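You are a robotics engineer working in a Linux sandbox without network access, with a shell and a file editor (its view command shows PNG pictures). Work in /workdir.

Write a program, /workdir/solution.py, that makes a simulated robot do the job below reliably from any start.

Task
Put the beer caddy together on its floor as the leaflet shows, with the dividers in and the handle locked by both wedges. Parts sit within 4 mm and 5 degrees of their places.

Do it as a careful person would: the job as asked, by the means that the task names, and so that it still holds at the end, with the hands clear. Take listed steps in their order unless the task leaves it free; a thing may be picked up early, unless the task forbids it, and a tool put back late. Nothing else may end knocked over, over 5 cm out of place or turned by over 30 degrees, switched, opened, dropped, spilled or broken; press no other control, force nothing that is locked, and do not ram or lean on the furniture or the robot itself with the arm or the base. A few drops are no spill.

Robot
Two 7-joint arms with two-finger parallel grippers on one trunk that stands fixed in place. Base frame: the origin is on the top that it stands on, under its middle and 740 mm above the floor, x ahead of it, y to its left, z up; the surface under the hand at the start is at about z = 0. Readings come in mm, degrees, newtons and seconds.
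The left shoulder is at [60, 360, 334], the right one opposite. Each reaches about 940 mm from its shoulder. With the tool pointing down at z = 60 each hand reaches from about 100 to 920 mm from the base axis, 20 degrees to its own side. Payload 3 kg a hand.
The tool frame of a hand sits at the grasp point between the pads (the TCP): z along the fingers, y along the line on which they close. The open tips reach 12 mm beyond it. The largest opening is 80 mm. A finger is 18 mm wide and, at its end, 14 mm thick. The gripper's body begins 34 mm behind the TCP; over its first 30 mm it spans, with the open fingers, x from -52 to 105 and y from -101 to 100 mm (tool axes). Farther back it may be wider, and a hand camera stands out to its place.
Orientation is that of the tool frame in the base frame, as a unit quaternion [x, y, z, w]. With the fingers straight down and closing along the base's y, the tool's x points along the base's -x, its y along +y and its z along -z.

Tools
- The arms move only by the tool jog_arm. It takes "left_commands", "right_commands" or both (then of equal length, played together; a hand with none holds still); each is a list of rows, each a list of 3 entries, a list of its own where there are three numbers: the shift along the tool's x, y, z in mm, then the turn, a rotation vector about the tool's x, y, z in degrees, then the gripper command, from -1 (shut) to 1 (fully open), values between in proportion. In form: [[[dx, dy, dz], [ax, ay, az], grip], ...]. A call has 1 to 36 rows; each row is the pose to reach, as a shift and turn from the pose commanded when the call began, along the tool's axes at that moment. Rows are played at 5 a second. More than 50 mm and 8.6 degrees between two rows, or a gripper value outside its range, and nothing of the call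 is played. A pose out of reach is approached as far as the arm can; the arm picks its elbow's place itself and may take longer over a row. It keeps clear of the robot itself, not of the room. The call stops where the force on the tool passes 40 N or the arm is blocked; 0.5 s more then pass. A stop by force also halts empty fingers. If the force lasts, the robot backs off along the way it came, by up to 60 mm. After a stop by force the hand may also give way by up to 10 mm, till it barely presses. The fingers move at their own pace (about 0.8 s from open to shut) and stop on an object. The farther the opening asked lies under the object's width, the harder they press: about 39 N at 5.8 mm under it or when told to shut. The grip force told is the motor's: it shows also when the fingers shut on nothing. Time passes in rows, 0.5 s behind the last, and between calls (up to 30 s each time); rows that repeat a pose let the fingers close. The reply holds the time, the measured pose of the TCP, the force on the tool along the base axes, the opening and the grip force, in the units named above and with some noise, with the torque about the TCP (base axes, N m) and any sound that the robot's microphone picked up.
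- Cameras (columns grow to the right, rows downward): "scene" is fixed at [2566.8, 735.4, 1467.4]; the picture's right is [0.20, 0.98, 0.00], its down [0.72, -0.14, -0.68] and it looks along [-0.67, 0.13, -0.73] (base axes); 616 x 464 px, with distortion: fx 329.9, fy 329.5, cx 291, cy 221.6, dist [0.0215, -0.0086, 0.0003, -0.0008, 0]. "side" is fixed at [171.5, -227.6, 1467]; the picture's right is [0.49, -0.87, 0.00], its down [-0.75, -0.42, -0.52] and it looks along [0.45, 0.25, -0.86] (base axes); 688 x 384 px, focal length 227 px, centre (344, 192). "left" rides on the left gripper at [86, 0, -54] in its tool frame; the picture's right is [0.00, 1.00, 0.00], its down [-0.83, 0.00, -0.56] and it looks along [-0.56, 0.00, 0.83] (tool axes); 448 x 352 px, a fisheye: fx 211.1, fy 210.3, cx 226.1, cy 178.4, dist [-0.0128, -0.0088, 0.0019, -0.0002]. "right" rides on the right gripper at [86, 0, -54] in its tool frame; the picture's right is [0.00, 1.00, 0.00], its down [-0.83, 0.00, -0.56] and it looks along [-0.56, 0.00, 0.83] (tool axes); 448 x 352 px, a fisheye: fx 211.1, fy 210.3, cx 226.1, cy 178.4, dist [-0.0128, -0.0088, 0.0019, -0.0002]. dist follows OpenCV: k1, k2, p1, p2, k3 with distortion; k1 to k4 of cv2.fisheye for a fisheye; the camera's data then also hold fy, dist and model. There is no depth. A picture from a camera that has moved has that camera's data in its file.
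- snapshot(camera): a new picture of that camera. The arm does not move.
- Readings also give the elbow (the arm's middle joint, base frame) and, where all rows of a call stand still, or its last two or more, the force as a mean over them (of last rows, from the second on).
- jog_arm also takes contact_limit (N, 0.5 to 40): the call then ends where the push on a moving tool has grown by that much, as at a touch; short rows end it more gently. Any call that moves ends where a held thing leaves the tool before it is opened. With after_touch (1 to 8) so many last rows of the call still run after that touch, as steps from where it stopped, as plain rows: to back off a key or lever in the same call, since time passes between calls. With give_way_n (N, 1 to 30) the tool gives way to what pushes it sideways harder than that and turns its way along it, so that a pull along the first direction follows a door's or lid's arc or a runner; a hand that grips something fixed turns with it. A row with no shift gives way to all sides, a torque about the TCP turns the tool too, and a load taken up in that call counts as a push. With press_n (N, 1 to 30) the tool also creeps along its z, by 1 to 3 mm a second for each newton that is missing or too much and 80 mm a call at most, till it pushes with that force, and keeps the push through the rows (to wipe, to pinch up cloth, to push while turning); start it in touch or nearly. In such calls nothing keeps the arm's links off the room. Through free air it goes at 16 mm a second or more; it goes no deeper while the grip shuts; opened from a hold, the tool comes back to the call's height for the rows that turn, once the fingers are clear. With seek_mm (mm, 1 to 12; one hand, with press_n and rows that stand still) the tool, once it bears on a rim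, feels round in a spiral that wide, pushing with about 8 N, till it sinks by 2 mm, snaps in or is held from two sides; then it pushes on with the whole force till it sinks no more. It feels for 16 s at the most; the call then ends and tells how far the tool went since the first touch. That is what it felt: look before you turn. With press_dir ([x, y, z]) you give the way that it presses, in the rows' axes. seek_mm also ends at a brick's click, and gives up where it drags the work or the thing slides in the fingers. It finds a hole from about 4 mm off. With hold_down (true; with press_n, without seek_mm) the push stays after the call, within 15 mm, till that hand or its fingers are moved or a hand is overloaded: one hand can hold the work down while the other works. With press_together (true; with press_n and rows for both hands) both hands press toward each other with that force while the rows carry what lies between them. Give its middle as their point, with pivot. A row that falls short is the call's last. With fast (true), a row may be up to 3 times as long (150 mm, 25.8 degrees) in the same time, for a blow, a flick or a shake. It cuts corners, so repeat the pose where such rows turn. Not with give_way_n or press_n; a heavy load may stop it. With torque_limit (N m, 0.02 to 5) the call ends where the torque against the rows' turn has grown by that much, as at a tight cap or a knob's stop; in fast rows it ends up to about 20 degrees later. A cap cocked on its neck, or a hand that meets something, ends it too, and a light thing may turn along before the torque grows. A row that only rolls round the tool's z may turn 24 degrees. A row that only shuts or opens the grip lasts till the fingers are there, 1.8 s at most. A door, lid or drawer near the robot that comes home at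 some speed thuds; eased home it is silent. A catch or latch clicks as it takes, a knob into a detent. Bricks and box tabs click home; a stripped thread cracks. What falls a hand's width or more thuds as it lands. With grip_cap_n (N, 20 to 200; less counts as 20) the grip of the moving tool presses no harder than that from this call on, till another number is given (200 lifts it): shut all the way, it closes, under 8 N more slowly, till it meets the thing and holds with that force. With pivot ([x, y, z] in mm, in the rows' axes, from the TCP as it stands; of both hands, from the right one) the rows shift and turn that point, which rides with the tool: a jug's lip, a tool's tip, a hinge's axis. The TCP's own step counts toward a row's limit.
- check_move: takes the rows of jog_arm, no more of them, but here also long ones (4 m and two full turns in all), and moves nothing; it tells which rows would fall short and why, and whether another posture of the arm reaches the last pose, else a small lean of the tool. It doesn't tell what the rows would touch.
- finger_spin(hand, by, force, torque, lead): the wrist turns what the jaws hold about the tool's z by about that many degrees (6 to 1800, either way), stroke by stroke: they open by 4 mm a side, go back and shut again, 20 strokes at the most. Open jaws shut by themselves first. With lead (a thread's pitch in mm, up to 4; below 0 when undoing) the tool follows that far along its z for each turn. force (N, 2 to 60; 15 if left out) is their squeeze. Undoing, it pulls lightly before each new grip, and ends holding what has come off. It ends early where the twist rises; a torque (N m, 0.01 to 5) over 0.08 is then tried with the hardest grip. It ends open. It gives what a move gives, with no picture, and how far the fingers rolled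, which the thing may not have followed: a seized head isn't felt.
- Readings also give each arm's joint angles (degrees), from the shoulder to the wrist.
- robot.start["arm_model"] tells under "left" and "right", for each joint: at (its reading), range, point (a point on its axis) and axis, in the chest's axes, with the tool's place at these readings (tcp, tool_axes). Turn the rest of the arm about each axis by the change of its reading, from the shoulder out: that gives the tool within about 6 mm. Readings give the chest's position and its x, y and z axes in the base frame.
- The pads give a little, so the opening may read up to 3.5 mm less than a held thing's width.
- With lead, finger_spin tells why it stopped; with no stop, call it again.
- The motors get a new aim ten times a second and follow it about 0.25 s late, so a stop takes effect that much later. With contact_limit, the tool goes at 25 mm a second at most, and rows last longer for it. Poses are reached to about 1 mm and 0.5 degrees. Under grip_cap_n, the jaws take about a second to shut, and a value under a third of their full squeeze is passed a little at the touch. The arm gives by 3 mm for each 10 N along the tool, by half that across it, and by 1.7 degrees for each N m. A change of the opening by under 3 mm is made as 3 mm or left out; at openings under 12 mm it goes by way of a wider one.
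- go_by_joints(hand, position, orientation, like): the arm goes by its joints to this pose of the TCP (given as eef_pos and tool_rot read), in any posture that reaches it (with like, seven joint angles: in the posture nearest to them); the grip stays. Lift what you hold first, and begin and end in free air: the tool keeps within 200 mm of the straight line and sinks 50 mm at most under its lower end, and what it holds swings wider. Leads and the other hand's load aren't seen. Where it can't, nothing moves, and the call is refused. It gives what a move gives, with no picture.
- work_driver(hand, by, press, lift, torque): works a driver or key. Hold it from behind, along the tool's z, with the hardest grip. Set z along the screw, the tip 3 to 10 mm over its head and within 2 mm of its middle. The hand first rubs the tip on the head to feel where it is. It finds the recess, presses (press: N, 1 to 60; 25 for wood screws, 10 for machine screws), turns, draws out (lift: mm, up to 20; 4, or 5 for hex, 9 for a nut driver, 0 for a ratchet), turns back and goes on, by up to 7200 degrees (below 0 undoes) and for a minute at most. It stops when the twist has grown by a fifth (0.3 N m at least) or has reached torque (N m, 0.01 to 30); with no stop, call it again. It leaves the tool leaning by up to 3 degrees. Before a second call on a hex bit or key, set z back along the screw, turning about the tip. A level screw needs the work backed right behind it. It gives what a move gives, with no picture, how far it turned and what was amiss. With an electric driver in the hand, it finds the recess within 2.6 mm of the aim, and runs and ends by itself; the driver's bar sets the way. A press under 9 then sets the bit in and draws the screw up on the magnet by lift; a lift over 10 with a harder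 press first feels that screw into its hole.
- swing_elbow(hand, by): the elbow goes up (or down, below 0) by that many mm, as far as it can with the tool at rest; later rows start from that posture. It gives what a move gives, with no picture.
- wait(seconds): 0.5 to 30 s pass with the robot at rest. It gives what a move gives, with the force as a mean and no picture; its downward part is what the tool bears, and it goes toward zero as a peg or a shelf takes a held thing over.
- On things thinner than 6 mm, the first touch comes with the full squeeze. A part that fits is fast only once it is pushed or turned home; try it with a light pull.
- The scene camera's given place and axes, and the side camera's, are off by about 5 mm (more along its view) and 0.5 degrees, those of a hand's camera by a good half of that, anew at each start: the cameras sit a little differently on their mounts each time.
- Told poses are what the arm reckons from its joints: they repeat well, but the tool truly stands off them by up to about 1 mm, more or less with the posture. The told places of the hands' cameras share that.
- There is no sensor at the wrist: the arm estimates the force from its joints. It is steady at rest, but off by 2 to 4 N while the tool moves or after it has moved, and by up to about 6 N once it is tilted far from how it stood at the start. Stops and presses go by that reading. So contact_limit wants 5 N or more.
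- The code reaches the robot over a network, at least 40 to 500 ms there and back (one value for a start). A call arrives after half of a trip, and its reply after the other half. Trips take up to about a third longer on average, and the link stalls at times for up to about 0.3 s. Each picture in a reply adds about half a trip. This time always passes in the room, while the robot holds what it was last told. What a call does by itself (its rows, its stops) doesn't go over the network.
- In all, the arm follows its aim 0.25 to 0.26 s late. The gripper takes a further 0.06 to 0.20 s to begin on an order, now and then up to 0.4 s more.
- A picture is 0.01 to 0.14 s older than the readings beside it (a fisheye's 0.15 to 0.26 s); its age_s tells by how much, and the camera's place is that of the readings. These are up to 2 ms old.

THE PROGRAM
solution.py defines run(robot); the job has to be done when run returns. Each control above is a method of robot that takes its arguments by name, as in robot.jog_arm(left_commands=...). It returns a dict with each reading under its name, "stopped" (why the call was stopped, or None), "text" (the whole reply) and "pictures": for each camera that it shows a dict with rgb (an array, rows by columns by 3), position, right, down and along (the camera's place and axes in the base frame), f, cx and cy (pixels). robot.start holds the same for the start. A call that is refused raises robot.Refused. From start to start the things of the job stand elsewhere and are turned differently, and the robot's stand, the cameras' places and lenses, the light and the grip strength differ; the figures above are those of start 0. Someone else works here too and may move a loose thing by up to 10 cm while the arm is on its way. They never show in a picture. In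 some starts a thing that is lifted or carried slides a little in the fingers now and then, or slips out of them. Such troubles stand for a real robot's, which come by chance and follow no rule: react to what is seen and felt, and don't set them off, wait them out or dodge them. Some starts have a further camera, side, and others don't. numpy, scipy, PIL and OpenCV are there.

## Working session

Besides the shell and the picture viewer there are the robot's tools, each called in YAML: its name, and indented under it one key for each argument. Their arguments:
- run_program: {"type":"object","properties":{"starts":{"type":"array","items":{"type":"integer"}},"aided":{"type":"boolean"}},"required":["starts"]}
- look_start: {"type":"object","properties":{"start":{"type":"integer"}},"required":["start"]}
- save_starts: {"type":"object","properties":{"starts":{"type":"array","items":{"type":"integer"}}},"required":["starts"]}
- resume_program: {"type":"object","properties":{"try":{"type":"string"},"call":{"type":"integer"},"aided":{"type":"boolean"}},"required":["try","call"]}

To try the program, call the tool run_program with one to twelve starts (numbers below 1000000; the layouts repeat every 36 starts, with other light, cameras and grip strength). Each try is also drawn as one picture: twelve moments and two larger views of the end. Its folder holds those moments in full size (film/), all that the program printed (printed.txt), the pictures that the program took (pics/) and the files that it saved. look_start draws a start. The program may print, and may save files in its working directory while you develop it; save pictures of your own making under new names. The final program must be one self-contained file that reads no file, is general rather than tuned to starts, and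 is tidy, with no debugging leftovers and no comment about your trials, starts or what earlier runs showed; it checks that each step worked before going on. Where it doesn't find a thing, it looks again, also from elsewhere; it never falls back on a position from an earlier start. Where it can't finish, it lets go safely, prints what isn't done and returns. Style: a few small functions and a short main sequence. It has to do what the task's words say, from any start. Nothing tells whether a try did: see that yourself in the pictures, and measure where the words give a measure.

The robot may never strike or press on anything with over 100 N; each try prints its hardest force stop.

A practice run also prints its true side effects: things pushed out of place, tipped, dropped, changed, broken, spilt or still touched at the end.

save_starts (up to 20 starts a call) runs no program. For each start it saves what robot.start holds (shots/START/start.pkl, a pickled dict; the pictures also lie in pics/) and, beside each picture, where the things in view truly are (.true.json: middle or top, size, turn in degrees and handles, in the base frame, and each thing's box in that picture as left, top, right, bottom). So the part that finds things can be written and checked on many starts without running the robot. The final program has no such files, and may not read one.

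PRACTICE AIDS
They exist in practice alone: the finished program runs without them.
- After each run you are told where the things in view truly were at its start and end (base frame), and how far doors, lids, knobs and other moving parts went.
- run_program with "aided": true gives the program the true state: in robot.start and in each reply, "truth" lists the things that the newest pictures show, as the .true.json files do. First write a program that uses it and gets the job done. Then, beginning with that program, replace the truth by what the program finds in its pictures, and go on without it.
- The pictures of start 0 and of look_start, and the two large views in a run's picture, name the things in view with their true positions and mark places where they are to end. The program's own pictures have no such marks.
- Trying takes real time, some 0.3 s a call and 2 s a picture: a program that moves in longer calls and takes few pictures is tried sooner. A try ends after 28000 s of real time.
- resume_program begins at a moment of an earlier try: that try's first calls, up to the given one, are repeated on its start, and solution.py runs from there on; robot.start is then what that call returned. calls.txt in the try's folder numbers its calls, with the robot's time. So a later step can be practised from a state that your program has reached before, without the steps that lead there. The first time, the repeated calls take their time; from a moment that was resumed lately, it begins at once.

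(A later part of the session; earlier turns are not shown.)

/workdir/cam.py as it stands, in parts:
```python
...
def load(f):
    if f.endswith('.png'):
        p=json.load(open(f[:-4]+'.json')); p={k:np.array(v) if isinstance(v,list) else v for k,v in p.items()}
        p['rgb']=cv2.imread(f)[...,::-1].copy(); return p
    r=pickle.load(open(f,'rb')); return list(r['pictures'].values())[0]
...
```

View /workdir/tmp/a.png

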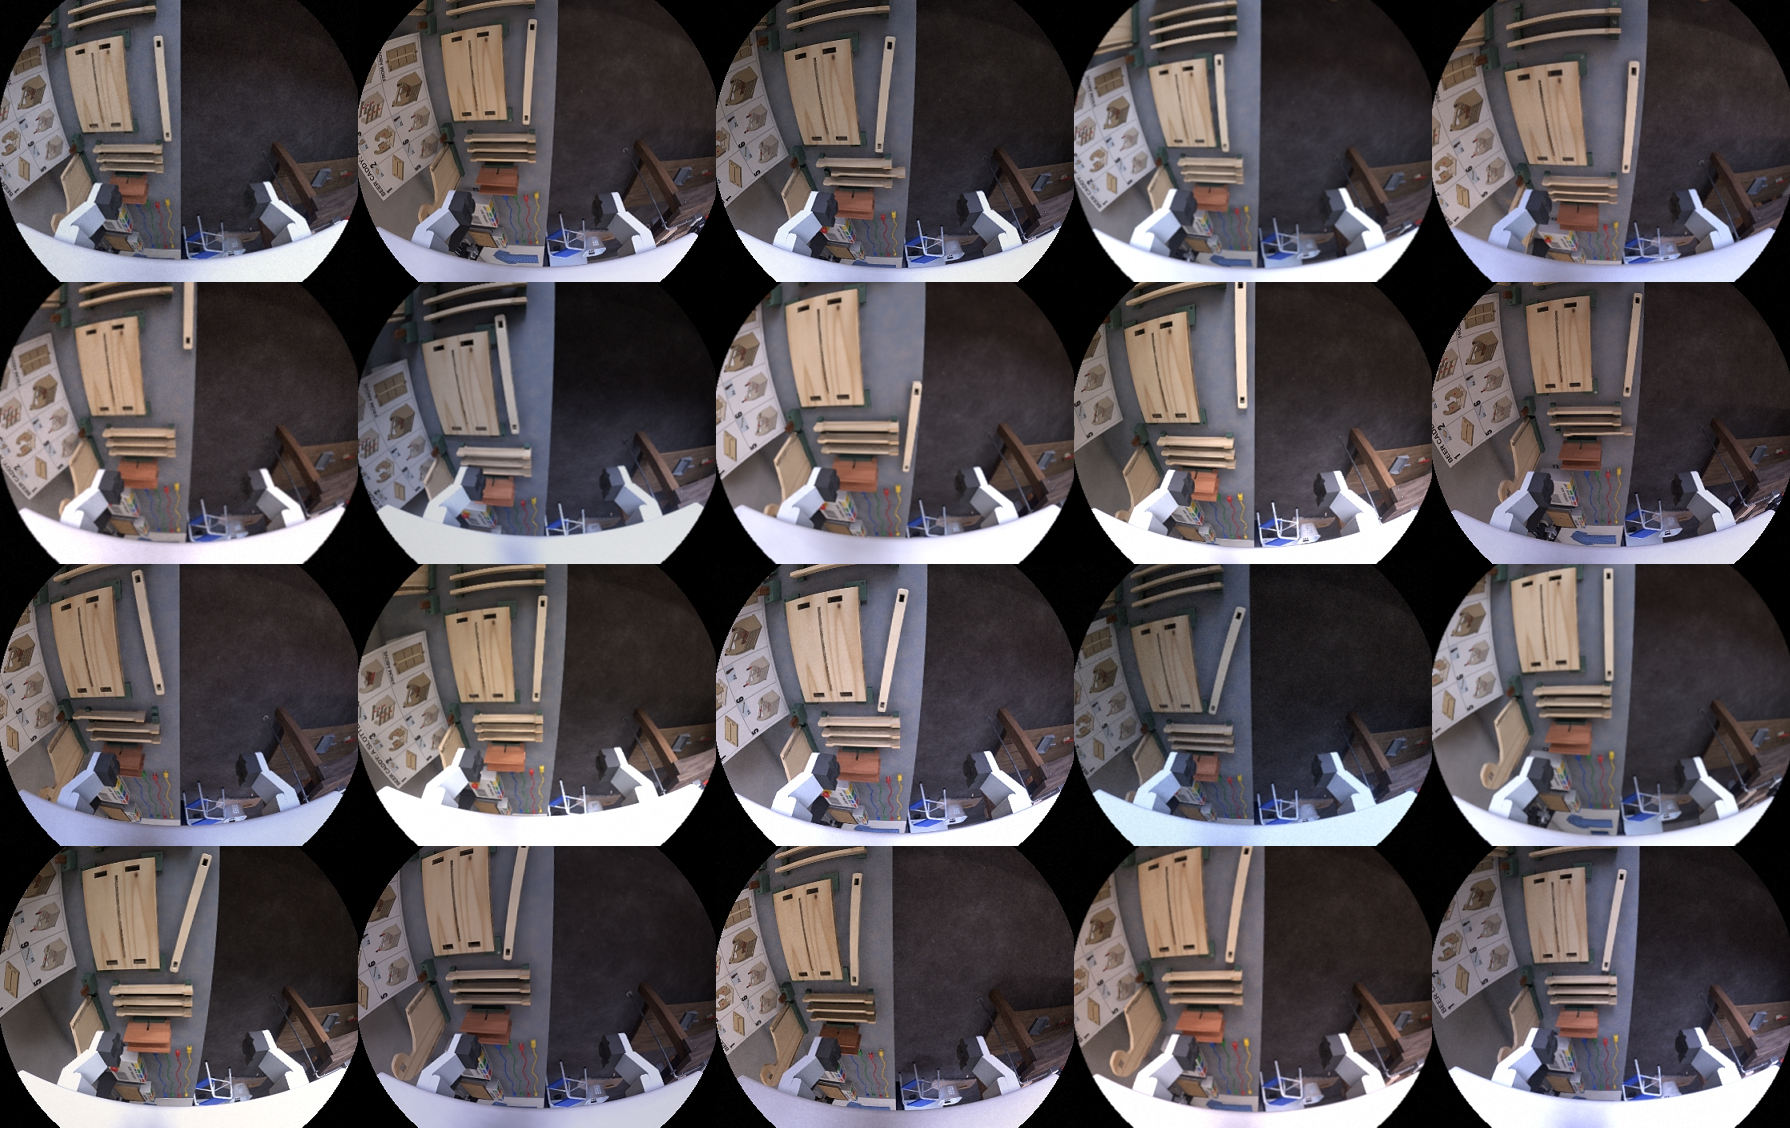

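```bash
mkdir -p /workdir/src; cd /workdir; cat > src/a_geometry.py <<'E'
"""Builds the slotted beer caddy with two arms, in the order of its leaflet.

Parts are found and measured by fitting their outlines to the hand cameras' pictures.
One hand carries a part while the other one watches it go in. Units are mm and degrees.
"""
from itertools import product

import cv2
import numpy as np
from scipy.spatial.transform import Rotation


class Trouble(Exception):
    """A step did not work."""


# ---------------------------------------------------------------- poses (4 x 4 matrices)

def frame(x=0.0, y=0.0, z=0.0, rx=0.0, ry=0.0, rz=0.0):
    """A shift, then turns about z, y and x; arrays give a stack of poses."""
    values = np.stack(np.broadcast_arrays(x, y, z, rx, ry, rz), -1).astype(float)
    return rigid(Rotation.from_euler("xyz", values[..., 3:], degrees=True).as_matrix(), values[..., :3])


def rigid(axes, place):
    pose = np.zeros(np.shape(place)[:-1] + (4, 4))
    pose[..., :3, :3], pose[..., :3, 3], pose[..., 3, 3] = axes, place, 1
    return pose


def from_step(step):
    """The pose for a shift and a rotation vector."""
    step = np.array(step, float)
    return rigid(Rotation.from_rotvec(step[..., 3:], degrees=True).as_matrix(), step[..., :3])


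def to_step(start, end):
    """The shift and rotation vector from one pose to another, in the axes of the first."""
    change = inv(start) @ end
    turn = Rotation.from_matrix(change[..., :3, :3]).as_rotvec(degrees=True)
    return np.concatenate([change[..., :3, 3], turn], -1)


def apart(start, end):
    """The distance and the angle between poses."""
    step = to_step(start, end)
    return norm(step[..., :3]), norm(step[..., 3:])


def between(start, end, mm, degrees):
    """Poses on the straight way to end, at most that far from each other."""
    distance, angle = apart(start, end)
    count = int(max(1, np.ceil(distance / mm), np.ceil(angle / degrees)))
    return start @ from_step(np.arange(1, count + 1)[:, None] / count * to_step(start, end))


def inv(pose):
    return np.linalg.inv(pose)


def norm(vectors):
    return np.linalg.norm(vectors, axis=-1)


def unit(vectors):
    return vectors / (norm(vectors)[..., None] + 1e-12)


def turned(pose, vectors):
    return vectors @ np.swapaxes(pose[..., :3, :3], -1, -2)


def placed(pose, points):
    return turned(pose, points) + pose[..., None, :3, 3]


# ---------------------------------------------------------------- shapes

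class Shape:
    """A board: a counter-clockwise outline, drawn out along one axis, with holes and grooves."""
    CELL, RIM, GROOVE = 0.25, 12, 6

    def __init__(self, outline, thickness, axis=1, holes=(), grooves=()):
        self.outline, self.half = np.array(outline, float), thickness / 2
        self.holes = [np.array(hole, float)[::-1] for hole in holes]
        self.grooves = [np.array(groove, float)[::-1] for groove in grooves]
        self.axes = np.eye(3)[[k for k in range(3) if k != axis] + [axis]]
        self.low = np.r_[self.outline.min(0), -self.half] @ self.axes
        self.high = np.r_[self.outline.max(0), self.half] @ self.axes
        self.corner = self.outline.min(0) - self.RIM
        self.solid_map = self.distance_map([self.outline] + self.holes)
        self.groove_map = self.distance_map(self.grooves) if grooves else None
        self.points, self.along, self.face, self.side, self.across = self.edge_samples()

    def distance_map(self, polygons):
        size = ((np.ptp(self.outline, axis=0) + 2 * self.RIM) / self.CELL).astype(int)
        mask = np.zeros(size[::-1], np.uint8)
        cv2.fillPoly(mask, [np.round((p - self.corner) / self.CELL).astype(np.int32) for p in polygons], 1)
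        outside, inside = (cv2.distanceTransform(m, cv2.DIST_L2, 5) for m in (1 - mask, mask))
        return (outside - np.maximum(inside - 1, 0)) * self.CELL

    def distance(self, points):
        """Signed distance from the surface, below zero inside."""
        local = points @ self.axes.T
        cell = (local[..., :2] - self.corner) / self.CELL
        within = np.clip(cell, 0, np.array(self.solid_map.shape[::-1]) - 1)
        column, row = np.moveaxis(np.round(within).astype(int), -1, 0)
        flat = self.solid_map[row, column] + norm(cell - within) * self.CELL
        deep = np.abs(local[..., 2]) - self.half
        distance = np.where((flat > 0) & (deep > 0), np.hypot(flat, deep), np.maximum(flat, deep))
        if self.groove_map is None:
            return distance
        return np.maximum(distance, np.minimum(-self.groove_map[row, column], local[..., 2] - self.half + self.GROOVE))

    def edge_samples(self):
        """Points on the convex edges: direction, both faces' normals and the way across the narrow face."""
        rings = [(p, (1, -1), 2 * self.half) for p in [self.outline] + self.holes]
        rings += [(p, (1,), self.GROOVE) for p in self.grooves]
        up, rows = np.array([0, 0, 1.0]), []
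        for polygon, signs, depth in rings:
            corners = np.c_[polygon, np.zeros(len(polygon))]
            for before, a, b in zip(np.roll(corners, 1, 0), corners, np.roll(corners, -1, 0)):
                along, last = unit(b - a), unit(a - before)
                out, count = np.cross(along, up), int(round(norm(b - a) ** 0.8 / 2.2 - 0.6))
                for k, sign in product(range(count), signs):
                    point = a + (b - a) * (k + 0.75) / (count + 0.5) + sign * self.half * up
                    rows.append((point, along, sign * up, out, -sign * depth * up))
                if np.cross(last, along)[2] > 0.6 and depth > 7:
                    rows += [(a + k * self.half * up, up, np.cross(last, up), out, 0 * up) for k in (-0.4, 0.4)]
        rows = np.array(rows) @ self.axes
        real = self.distance(rows[:, 0] - 0.7 * (rows[:, 2] + rows[:, 3])) < 0
        return rows[real].transpose(1, 0, 2)


def box(u0, u1, v0, v1, bevel=0.0):
    if not bevel:
        return [(u0, v0), (u1, v0), (u1, v1), (u0, v1)]
    return [(u0, v0 + bevel), (u0 + bevel, v0), (u1 - bevel, v0), (u1, v0 + bevel),
            (u1, v1 - bevel), (u1 - bevel, v1), (u0 + bevel, v1), (u0, v1 - bevel)]


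def mirrored(half):
    """A whole outline from its right half, listed from the bottom up."""
    return list(half) + [(-u, v) for u, v in half[::-1]]


FLOOR = Shape(box(-128, 128, -83, 83), 18, axis=2, grooves=[box(-97.9, 97.9, -2.9, 2.9)],
              holes=[box(u - 6.4, u + 6.4, v - 15.4, v + 15.4) for u in (-108, 108) for v in (-36, 36)])
PANEL = Shape([(-83, -125), (-51, -125), (-51, -140), (-49, -142), (-23, -142), (-21, -140), (-21, -125),
               (21, -125), (21, -140), (23, -142), (49, -142), (51, -140), (51, -125), (83, -125),
               (83, -12), (79, 20), (66, 68), (42, 116), (30, 129), (10, 141), (2, 142), (-7, 141), (-25, 130),
               (-30, 122), (-33, 104), (-32, 97), (-26, 87), (-14, 77), (5, 72), (9, 67), (12, 55), (11, 46),
               (-8, 26), (-40, 11), (-79, -3), (-83, -7)], 12,
              holes=[box(-10.5, 10.5, 99.5, 118.5)], grooves=[box(u - 5, u + 5, -150, 150) for u in (-71, 71)])
SLAT = Shape(mirrored([(77, -14), (84, -19), (105, -19), (107.5, -16.5),
                       (107.5, 16.5), (105, 19), (84, 19), (77, 14)]), 9)
LONG = Shape(mirrored([(95.5, -48), (97.5, -46), (97.5, 46), (95.5, 48), (38.5, 48), (36.9, 46), (36.9, 3),
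                       (31.1, 3), (31.1, 46), (29.5, 48)]), 5)
SHORT = Shape(mirrored([(2.9, 0), (2.9, -43), (4.5, -45), (64, -45), (66, -43), (66, 43), (64, 45)]), 5)
HANDLE = Shape(box(-141, 141, -10, 10, 3), 18, axis=2, holes=[box(u - 8.2, u + 8.2, -4.5, 4.5) for u in (-121.5, 121.5)])
WEDGE = Shape([(-10.5, -31), (-9.5, -32), (-3, -32), (2.5, -4), (10.5, -4), (10.5, 28), (6.5, 32), (-7.5, 32),
               (-10.5, 29)], 8)
LEAFLET = Shape([(-96.5, -132.5), (96.5, -132.5), (-53, 132.5)], 420, axis=0)

FINGER = Shape([(0, -8), (10, -22), (10, -36), (27, -36), (27, -20), (15, 0), (14, 12), (0, 12)], 20, axis=0)
PALM = Shape([(-31, -108), (31, -108), (26, -70), (21, -40), (17, -34), (-17, -34), (-21, -40), (-26, -70)], 204)
BLOCK = Shape(box(-53, -20, -84, -42), 38)
CAMERA = Shape([(30, -98), (92, -85), (111, -67), (98, -48), (79, -58), (76, -70), (30, -88)], 26)


class Body:
    """A shape at a pose in the base frame."""

    def __init__(self, shape, pose):
        self.shape, self.pose = shape, pose

    @property
    def place(self):
        return self.pose[:3, 3]

    def distance(self, points):
        return self.shape.distance((points - self.place) @ self.pose[:3, :3])

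    def hides(self, eye, points, margin):
        """Which of the points cannot be seen from the eye because of this body."""
        start = (points - self.place) @ self.pose[:3, :3]
        way = (eye - points) @ self.pose[:3, :3] + 1e-9
        a, b = (self.shape.low - margin - start) / way, (self.shape.high + margin - start) / way
        enter, leave = np.minimum(a, b).max(1).clip(0), np.maximum(a, b).min(1).clip(None, 1)
        hidden = enter < leave
        steps = np.linspace(enter[hidden], leave[hidden], 22)[1:-1, :, None]
        hidden[hidden] = (self.shape.distance(start[hidden] + steps * way[hidden]) < margin).any(0)
        return hidden


def hand_bodies(tool, opening):
    fingers = [Body(FINGER, tool @ frame(rz=turn) @ frame(y=opening / 2)) for turn in (0, 180)]
    return fingers + [Body(shape, tool) for shape in (PALM, BLOCK, CAMERA)]

E
cat > src/b_kinematics.py <<'E'

# ---------------------------------------------------------------- kinematics

class Chain:
    """One arm's joints, from the model that the robot tells."""

    def __init__(self, start, side):
        model = start["arm_model"][side]
        chest = rigid(np.array(start["chest axes"]).T, start["chest position"])
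        self.at = np.array(model["at"])
        self.low, self.high = np.array(model["range"]).T
        self.points = placed(chest, np.array(model["point"]))
        self.axes = unit(turned(chest, np.array(model["axis"])))
        axes = Rotation.from_matrix(np.array(model["tool_axes"]).T).as_matrix()
        self.tool = chest @ rigid(axes, model["tcp"])
        self.shoulder = self.points[0]
        self.low[3] = STRETCHED

    def forward(self, joints):
        """Tool poses, joint points and joint axes for rows of joint angles."""
        pose, points, axes = np.tile(np.eye(4), (len(joints), 1, 1)), [], []
        for point, axis, change in zip(self.points, self.axes, (joints - self.at).T):
            points.append(pose[:, :3, :3] @ point + pose[:, :3, 3])
            axes.append(pose[:, :3, :3] @ axis)
            turn = Rotation.from_rotvec(change[:, None] * axis, degrees=True).as_matrix()
            pose = pose @ rigid(turn, point - turn @ point)
        return pose @ self.tool, np.stack(points, 1), np.stack(axes, 1)

    def solve(self, tools, seeds, spare=5):
        """Joint angles near the seeds that give the tool poses, and where that worked."""
        joints = np.array(np.broadcast_to(seeds, (len(tools), 7)), float)
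        open_rows = np.arange(len(tools))
        for _ in range(40):
            tool, points, axes = self.forward(joints[open_rows])
            turn = Rotation.from_matrix(tools[open_rows, :3, :3] @ tool[:, :3, :3].transpose(0, 2, 1)).as_rotvec()
            error = np.c_[(tools[open_rows, :3, 3] - tool[:, :3, 3]) / 300, turn]
            rates = np.concatenate([np.cross(axes, tool[:, None, :3, 3] - points) / 300, axes], 2)
            rates *= np.where(self.spare(joints[open_rows]) > spare + 0.01, 1, 0.2)[..., None]
            gain = np.linalg.solve(rates.transpose(0, 2, 1) @ rates + 5e-4 * np.eye(6), error[..., None])
            step = np.degrees(rates @ gain)[..., 0]
            step *= np.minimum(1, 25 / (np.abs(step).max(1, keepdims=True) + 1e-9))
            joints[open_rows] = np.clip(joints[open_rows] + step, self.low + spare, self.high - spare)
            open_rows = open_rows[norm(error) > 1e-3]
            if not len(open_rows):
                break
        return joints, ~np.isin(np.arange(len(tools)), open_rows)

    def spare(self, joints):
        return np.minimum(joints - self.low, self.high - joints)

    def postures(self, tools, swings=(0,)):
        """Elbow-up postures for the tool poses: the poses' numbers and the joint angles."""
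        wrist = tools[:, :3, 3] - 207 * tools[:, :3, 2] - self.shoulder
        heading = np.degrees(np.arctan2(wrist[:, 1], wrist[:, 0]))
        sign = np.sign(self.axes[0, 2])
        index, swing, roll = np.array(list(product(range(len(tools)), swings, (-140, 40)))).T
        seeds = np.tile([0.0, 15, 0, 100, 0, 70, 0], (len(index), 1))
        seeds[:, 0], seeds[:, 2], seeds[:, 6] = sign * (heading[index] + swing), -sign * swing, roll
        joints, solved = self.solve(tools[index], seeds)
        return index[solved], joints[solved]

    def strain(self, joints):
        """How awkward postures are: near the joints' ends or with a twisted arm."""
        return (np.clip(1 - self.spare(joints) / 30, 0, 1) ** 2).sum(1) + ((joints[:, [2, 4]] / 120) ** 2).sum(1)

    def balls(self, joints):
        """Centres and radii of balls that cover the arm from the shoulder to the hand."""
        tool, points, axes = self.forward(joints)
        elbow, wrist, bulge = points[:, 3], points[:, 5], axes[:, 5]
        back = axes[:, 4] * np.sign(((elbow - wrist) * axes[:, 4]).sum(1, keepdims=True))
        balls = [(wrist + a * back + b * bulge, r) for a, b, r in FOREARM]
        balls += [(elbow + b * axes[:, 3], 62) for b in (-45, 45)]
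        balls += [(self.shoulder + k * (points[:, 2] - self.shoulder), 68) for k in (0, 0.3, 0.6, 0.9)]
        balls += [(placed(tool, np.array([centre]))[:, 0], r) for *centre, r in FLANGE]
        return np.stack([centre for centre, _ in balls], 1), np.array([r for _, r in balls])


STRETCHED = 30
FOREARM = [(0, -14, 52), (0, 20, 52), (0, 52, 53), (0, 80, 53), (45, 70, 52), (90, 58, 52), (140, 40, 54),
           (190, 15, 56), (250, 0, 58), (320, 0, 58), (384, 0, 58)]
FLANGE = [(0, 0, -h, 46) for h in (128, 155, 185, 215, 250)] + [(-42, -42, -127, 26), (-55, -55, -124, 20)]

E
cat > t_kin.py <<'E'
import pickle,time
exec(open('src/a_geometry.py').read()+open('src/b_kinematics.py').read())
st=pickle.load(open('shots/0/start.pkl','rb'))
for s in (FLOOR,PANEL,SLAT,LONG,SHORT,HANDLE,WEDGE,LEAFLET,FINGER,PALM,BLOCK,CAMERA): print(len(s.points),end=' ')
C={s:Chain(st,s) for s in ('left','right')}
np.set_printoptions(suppress=True,precision=1,linewidth=150)
for x in (875,921):
  for yaw in (90,270):
    for tilt in (0,10,20,30,40):
      for u in (-40,-55):
        rolls=np.arange(0,40,1.)
        sg=1 if yaw==90 else -1
        T=frame(x,-130+u,86,rz=yaw,rx=180)@frame(ry=sg*tilt)@frame(rx=-sg*rolls)
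        i,q=C['right'].postures(T)
        print(x,yaw,tilt,u,T[0,:3,2].round(2),(rolls[i[0]],q[0]) if len(i) else None)
E
time python t_kin.py
```

```text
474 482 208 266 184 244 80 228 68 110 68 96 875 90 0 -40 [ 0. -0. -1.] (np.float64(10.0), array([ 16.9,  75.8,  -9.3,  35. ,   7.4,  59.8, 102.2]))
875 90 0 -55 [ 0. -0. -1.] (np.float64(9.0), array([ 15.7,  75.3,  -8.9,  35.7,   7.3,  60.6, 101. ]))
875 90 10 -40 [ 0.   0.2 -1. ] (np.float64(8.0), array([13.5, 75.3, -5. , 35.8, 14.8, 59.7, 96.9]))
875 90 10 -55 [ 0.   0.2 -1. ] (np.float64(7.0), array([12.2, 75.4, -4.6, 35.2, 14.7, 61.2, 95.8]))
875 90 20 -40 [ 0.   0.3 -0.9] (np.float64(7.0), array([10.2, 74.4, -1. , 38.1, 22.7, 58.7, 90.9]))
875 90 20 -55 [ 0.   0.3 -0.9] (np.float64(6.0), array([ 8.9, 75. , -0.7, 36.7, 22.3, 60.8, 90.1]))
875 90 30 -40 [ 0.   0.5 -0.9] (np.float64(6.0), array([ 7. , 75.9,  2.7, 36.8, 30.4, 60.3, 85.3]))
875 90 30 -55 [ 0.   0.5 -0.9] (np.float64(6.0), array([ 5.8, 74.4,  2.8, 39.3, 30.6, 59.9, 83.8]))
875 90 40 -40 [ 0.   0.6 -0.8] (np.float64(6.0), array([ 4. , 76.9,  6.2, 36.9, 38.3, 61.2, 79.5]))
875 90 40 -55 [ 0.   0.6 -0.8] (np.float64(6.0), array([ 2.7, 75.8,  6.3, 38.7, 38.4, 61.3, 78.2]))
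875 270 0 -40 [-0.  0. -1.] (np.float64(11.0), array([ 17.5,  73.3,  -9.5,  40. ,   7.4,  56.4, -78. ]))
875 270 0 -55 [-0.  0. -1.] (np.float64(9.0), array([ 15.7,  75.4,  -8.9,  35.5,   7.3,  60.7, -79. ]))
875 270 10 -40 [-0.   0.2 -1. ] (np.float64(8.0), array([ 13.5,  75.4,  -5. ,  35.6,  14.8,  59.7, -83.1]))
875 270 10 -55 [-0.   0.2 -1. ] (np.float64(7.0), array([ 12.2,  75.5,  -4.6,  35. ,  14.7,  61.3, -84.2]))
875 270 20 -40 [-0.   0.3 -0.9] (np.float64(7.0), array([ 10.2,  74.5,  -1. ,  38. ,  22.7,  58.7, -89.1]))
875 270 20 -55 [-0.   0.3 -0.9] (np.float64(6.0), array([  8.9,  75.1,  -0.7,  36.5,  22.3,  60.9, -89.8]))
875 270 30 -40 [ 0.   0.5 -0.9] (np.float64(6.0), array([  7. ,  75.9,   2.7,  36.7,  30.4,  60.3, -94.7]))
875 270 30 -55 [ 0.   0.5 -0.9] (np.float64(5.0), array([ -4.1,  79.5,  31. ,  35.6,  -0.7,  60.6, -87.8]))
875 270 40 -40 [ 0.   0.6 -0.8] (np.float64(6.0), array([   4. ,   76.9,    6.2,   36.8,   38.3,   61.3, -100.4]))
875 270 40 -55 [ 0.   0.6 -0.8] (np.float64(5.0), array([ -7.5,  81.8,  36.7,  35.6,   4.3,  60.6, -92.9]))
921 90 0 -40 [ 0. -0. -1.] (np.float64(28.0), array([ 18.9,  78.9, -14.7,  37. ,   8.8,  37.9, 103.7]))
921 90 0 -55 [ 0. -0. -1.] (np.float64(26.0), array([ 17.2,  79. , -13.4,  35.6,   8.5,  40.7, 102.3]))
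921 90 10 -40 [ 0.   0.2 -1. ] (np.float64(26.0), array([15.5, 78. , -8.5, 37.7, 16.6, 37.6, 97.3]))
921 90 10 -55 [ 0.   0.2 -1. ] (np.float64(24.0), array([13.8, 78.7, -7.6, 35.4, 16.2, 41.1, 96.2]))
921 90 20 -40 [ 0.   0.3 -0.9] (np.float64(24.0), array([12. , 78.9, -2.8, 35.7, 24.7, 39.5, 90.9]))
921 90 20 -55 [ 0.   0.3 -0.9] (np.float64(23.0), array([10.7, 78.2, -2.2, 36.5, 24.7, 40.8, 89.5]))
921 90 30 -40 [ 0.   0.5 -0.9] (np.float64(23.0), array([ 8.9, 79.8,  2.2, 35. , 33.2, 41.1, 84.4]))
921 90 30 -55 [ 0.   0.5 -0.9] (np.float64(22.0), array([ 7.6, 79.6,  2.6, 35. , 33. , 42.9, 83.4]))
921 90 40 -40 [ 0.   0.6 -0.8] (np.float64(24.0), array([ 6.1, 79. ,  7.3, 37.5, 43.1, 39.8, 76.3]))
921 90 40 -55 [ 0.   0.6 -0.8] (np.float64(23.0), array([ 4.8, 79. ,  7.4, 37.2, 42.7, 42. , 75.8]))
921 270 0 -40 [-0.  0. -1.] (np.float64(28.0), array([ 18.9,  78.9, -14.7,  36.9,   8.8,  37.9, -76.3]))
921 270 0 -55 [-0.  0. -1.] (np.float64(26.0), array([ 17.2,  79.1, -13.4,  35.4,   8.5,  40.8, -77.7]))
921 270 10 -40 [-0.   0.2 -1. ] (np.float64(26.0), array([ 15.5,  78.1,  -8.5,  37.5,  16.6,  37.7, -82.7]))
921 270 10 -55 [-0.   0.2 -1. ] (np.float64(24.0), array([ 13.8,  78.8,  -7.6,  35.3,  16.2,  41.2, -83.8]))
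921 270 20 -40 [-0.   0.3 -0.9] (np.float64(24.0), array([ 12. ,  78.9,  -2.8,  35.6,  24.7,  39.6, -89.1]))
921 270 20 -55 [-0.   0.3 -0.9] (np.float64(23.0), array([ 10.7,  78.2,  -2.2,  36.4,  24.7,  40.9, -90.5]))
921 270 30 -40 [ 0.   0.5 -0.9] (np.float64(23.0), array([ -4.1,  84.1,  38.9,  36.2, -13.2,  38.6, -82.6]))
921 270 30 -55 [ 0.   0.5 -0.9] (np.float64(22.0), array([ -5.3,  83.7,  38.8,  36.2, -12.1,  40.4, -84.1]))
921 270 40 -40 [ 0.   0.6 -0.8] (np.float64(23.0), array([ -8.5,  87.5,  49.7,  36.9, -12.3,  38. , -87.4]))
921 270 40 -55 [ 0.   0.6 -0.8] (np.float64(22.0), array([ -9.2,  87.2,  48.8,  36.4, -10.5,  40.2, -89. ]))
real	0m1.670s
user	0m1.664s
sys	0m0.073s
```

```bash
cd /workdir; cat > src/x_test1.py <<'E'
import pickle,time
np.set_printoptions(suppress=True,precision=1,linewidth=170)
MOUNT = frame(86, 0, -54, ry=-34.2) @ frame(rz=90)
class Arm:
    def __init__(s,robot,side):
        s.robot,s.side=robot,side; s.chain=Chain(robot.start,side); s.grip=1.; s.read(robot.start); s.aim=s.tool
    def read(s,r):
        s.r=r; s.tool=rigid(Rotation.from_quat(r[s.side+'_tool_rot']).as_matrix(),r[s.side+'_eef_pos']); s.q=np.array(r[s.side+'_joint angles']); return r
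    def play(s,poses,**kw):
        for k in range(0,len(poses),20):
            ch=poses[k:k+20]
            st=to_step(s.aim,np.array(ch))
            r=s.read(s.robot.jog_arm(**{s.side+'_commands':[[list(a[:3]),list(a[3:]),s.grip] for a in st]},**kw))
            s.aim=ch[-1]
            if r['stopped']: print(r['stopped']); s.aim=s.tool; return
    def travel(s,T,mode):
        _,q=s.chain.postures(T[None]); q=q[np.argmin(s.chain.strain(q))]
        t0=s.r['clock'];dq=np.abs(q-s.q).max()
        if mode=='jog':
            P=s.chain.forward(np.linspace(s.q,q,200))[0]; rows=[s.aim]
            for p in P[1:]:
                d,a=apart(rows[-1],p)
                if d>40 or a>6.8: rows.append(p)
            s.play(rows[1:]+list(between(rows[-1],T,45,8))+[T])
        else:
            try:
                r=s.read(s.robot.go_by_joints(hand=s.side,position=list(T[:3,3]),orientation=list(Rotation.from_matrix(T[:3,:3]).as_quat()),like=list(q))); s.aim=T
                print([l for l in r['text'].split('\n') if not l.startswith(('left_','right_','chest','clock'))])
            except s.robot.Refused as e: print('refused',e); return s.travel(T,'jog')
        print(s.side,mode,'t',round(s.r['clock']-t0,1),'dq',dq.round(),'plan',q,'got',s.q,'err',to_step(T,s.tool))
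    def snap(s):
        return dict(side=s.side,pic=s.robot.snapshot(camera=s.side)['pictures'][s.side],tool=s.tool,q=s.q)
def eye(target,dist,az,steep,spin=0):
    return frame(*target,rz=az,rx=180)@frame(ry=-steep)@frame(z=-dist,rz=90+spin)@inv(MOUNT)
def run(robot):
    L=Arm(robot,'left');R=Arm(robot,'right')
    F=np.array([t['centre'] for t in robot.start['truth'] if t['name']=='caddy floor'][0])
    for A in (L,R): A.play(list(between(A.aim,frame(z=450-A.aim[2,3])@A.aim,45,8)))
    out=[L.snap(),R.snap()]
    R.travel(frame(400,-400,480,rz=180,rx=180),'j')
    for off,d,az,st in [((150,40,0),330,110,35),((0,0,0),230,170,35),((0,0,0),220,90,45),((-40,0,0),230,10,30),((-260,40,20),270,20,30),((-250,0,50),330,90,30)]:
        L.travel(eye(F+off,d,az,st),'jog'); out.append(L.snap())
    L.travel(frame(450,300,400,rz=90,rx=180),'jog')
    R.travel(frame(560,F[1]+30,450,rz=180,rx=180),'j')
    for off,d,az,st in [((0,0,0),220,180,30),((270,30,30),260,180,35),((230,-60,50),380,140,30),((0,0,0),250,100,20),((0,30,0),280,270,15),((-230,-40,50),380,370,25)]:
        R.travel(eye(F+off,d,az,st),'j'); out.append(R.snap())
    pickle.dump(dict(views=out,truth=robot.start['truth']),open('survey.pkl','wb'))
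    L.play(list(between(L.aim,frame(x=500)@L.aim,45,8))); print(L.r['text'][-500:],L.tool[:3,3])
    L.play(list(between(L.aim,frame(x=-200)@L.aim,45,8))); print(L.tool[:3,3])
E
cat src/a_*.py src/b_*.py src/x_test1.py > solution.py; python -c "
exec(open('solution.py').read())
print(MOUNT.round(2)*10)
st=pickle.load(open('shots/0/start.pkl','rb'))
for F in ((560,-165,9),(560,-265,9)):
  for side,V in (('left',[((150,40,0),330,110,35),((0,0,0),230,170,35),((0,0,0),220,90,45),((-40,0,0),230,10,30),((-260,40,20),270,20,30),((-250,0,50),330,90,30)]),('right',[((0,0,0),220,180,30),((270,30,30),260,180,35),((230,-60,50),380,140,30),((0,0,0),250,100,20),((0,30,0),280,270,15),((-230,-40,50),380,370,25)])):
    c=Chain(st,side)
    for off,d,az,s in V:
        T=eye(np.add(F,off),d,az,s); print(side,T[:3,3],c.postures(T[None])[1][:1])
"
```

```text
[[   0.    -8.3   -5.6  860. ]
 [  10.     0.     0.     0. ]
 [   0.    -5.6    8.3 -540. ]
 [   0.     0.     0.    10. ]]
left [674.9 -28.6 226.5] [[ 41.4  38.2 -12.4  79.5   9.1  62.7 -42.5]]
left [ 515.5 -157.2  144.6] [[ 67.8  39.  -22.6  93.8  17.7  50.2  28.5]]
left [ 560.  -104.   127.6] [[ 48.   35.   -6.7 101.9  19.6  37.5 -62.3]]
left [ 552.7 -159.2  148. ] [[  49.5   40.1   -2.9   88.    -2.2   49.7 -121.3]]
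left [ 350.  -106.8  202.7] [[ 63.3   9.9  -4.3 126.8  -5.   42.6 -97.3]]
left [310.  -81.8 284.6] [[ 67.   -1.8  -5.9 127.2  -2.6  58.3 -27.4]]
right [ 531.8 -165.   139.4] [[ 35.7  13.6 -13.4 132.5   7.6  38.4  16.5]]
right [ 767.6 -135.   199.2] [[ 32.   44.2 -20.3  75.2  15.5  62.5  10.1]]
right [ 707.1 -155.5  327.9] [[17.3 25.2 -0.9 83.8  4.1 73.4 55.2]]
right [ 557.3 -149.9  170.5] [[ 20.2  11.8   0.4 130.3  23.2  37.6  82.1]]
right [ 560.  -144.   200.2] [[ 37.9  14.1 -10.3 120.  -17.4  56.4 -51.3]]
right [ 413.1 -190.4  336.3] [[  27.4  -32.8   -0.8  152.3   -3.9   51.8 -161.1]]
left [ 674.9 -128.6  226.5] [[ 45.3  54.2 -13.4  51.9  11.7  74.4 -35.8]]
left [ 515.5 -257.2  144.6] [[54.  52.3 -0.6 66.3 -0.1 60.8 43.8]]
left [ 560.  -204.   127.6] [[ 54.4  46.8  -9.2  81.4  19.5  45.6 -54.4]]
left [ 552.7 -259.2  148. ] [[  54.3   58.1   -3.6   55.8   -0.7   64.2 -117.3]]
left [ 350.  -206.8  202.7] [[ 69.1  23.2  -5.8 106.9  -2.5  49.6 -94.6]]
left [ 310.  -181.8  284.6] [[ 75.7  13.1 -10.7 108.    0.7  62.9 -25.2]]
right [ 531.8 -265.   139.4] [[ 22.4   9.6 -10.9 138.2   4.4  36.6   7.9]]
right [ 767.6 -235.   199.2] [[ 24.7  38.9 -18.9  83.9  13.6  58.7   2.7]]
right [ 707.1 -255.5  327.9] [[ 8.5 20.9 -0.2 90.2  3.4 71.8 47.2]]
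right [ 557.3 -249.9  170.5] [[  8.7   8.4   1.  134.5  22.5  39.4  71.9]]
right [ 560.  -244.   200.2] [[ 26.3   8.1  -8.6 128.9 -22.1  51.3 -57.1]]
right [ 413.1 -290.4  336.3] [[  13.1  -39.9   -1.8  157.2   -1.7   53.5 -177.5]]
```

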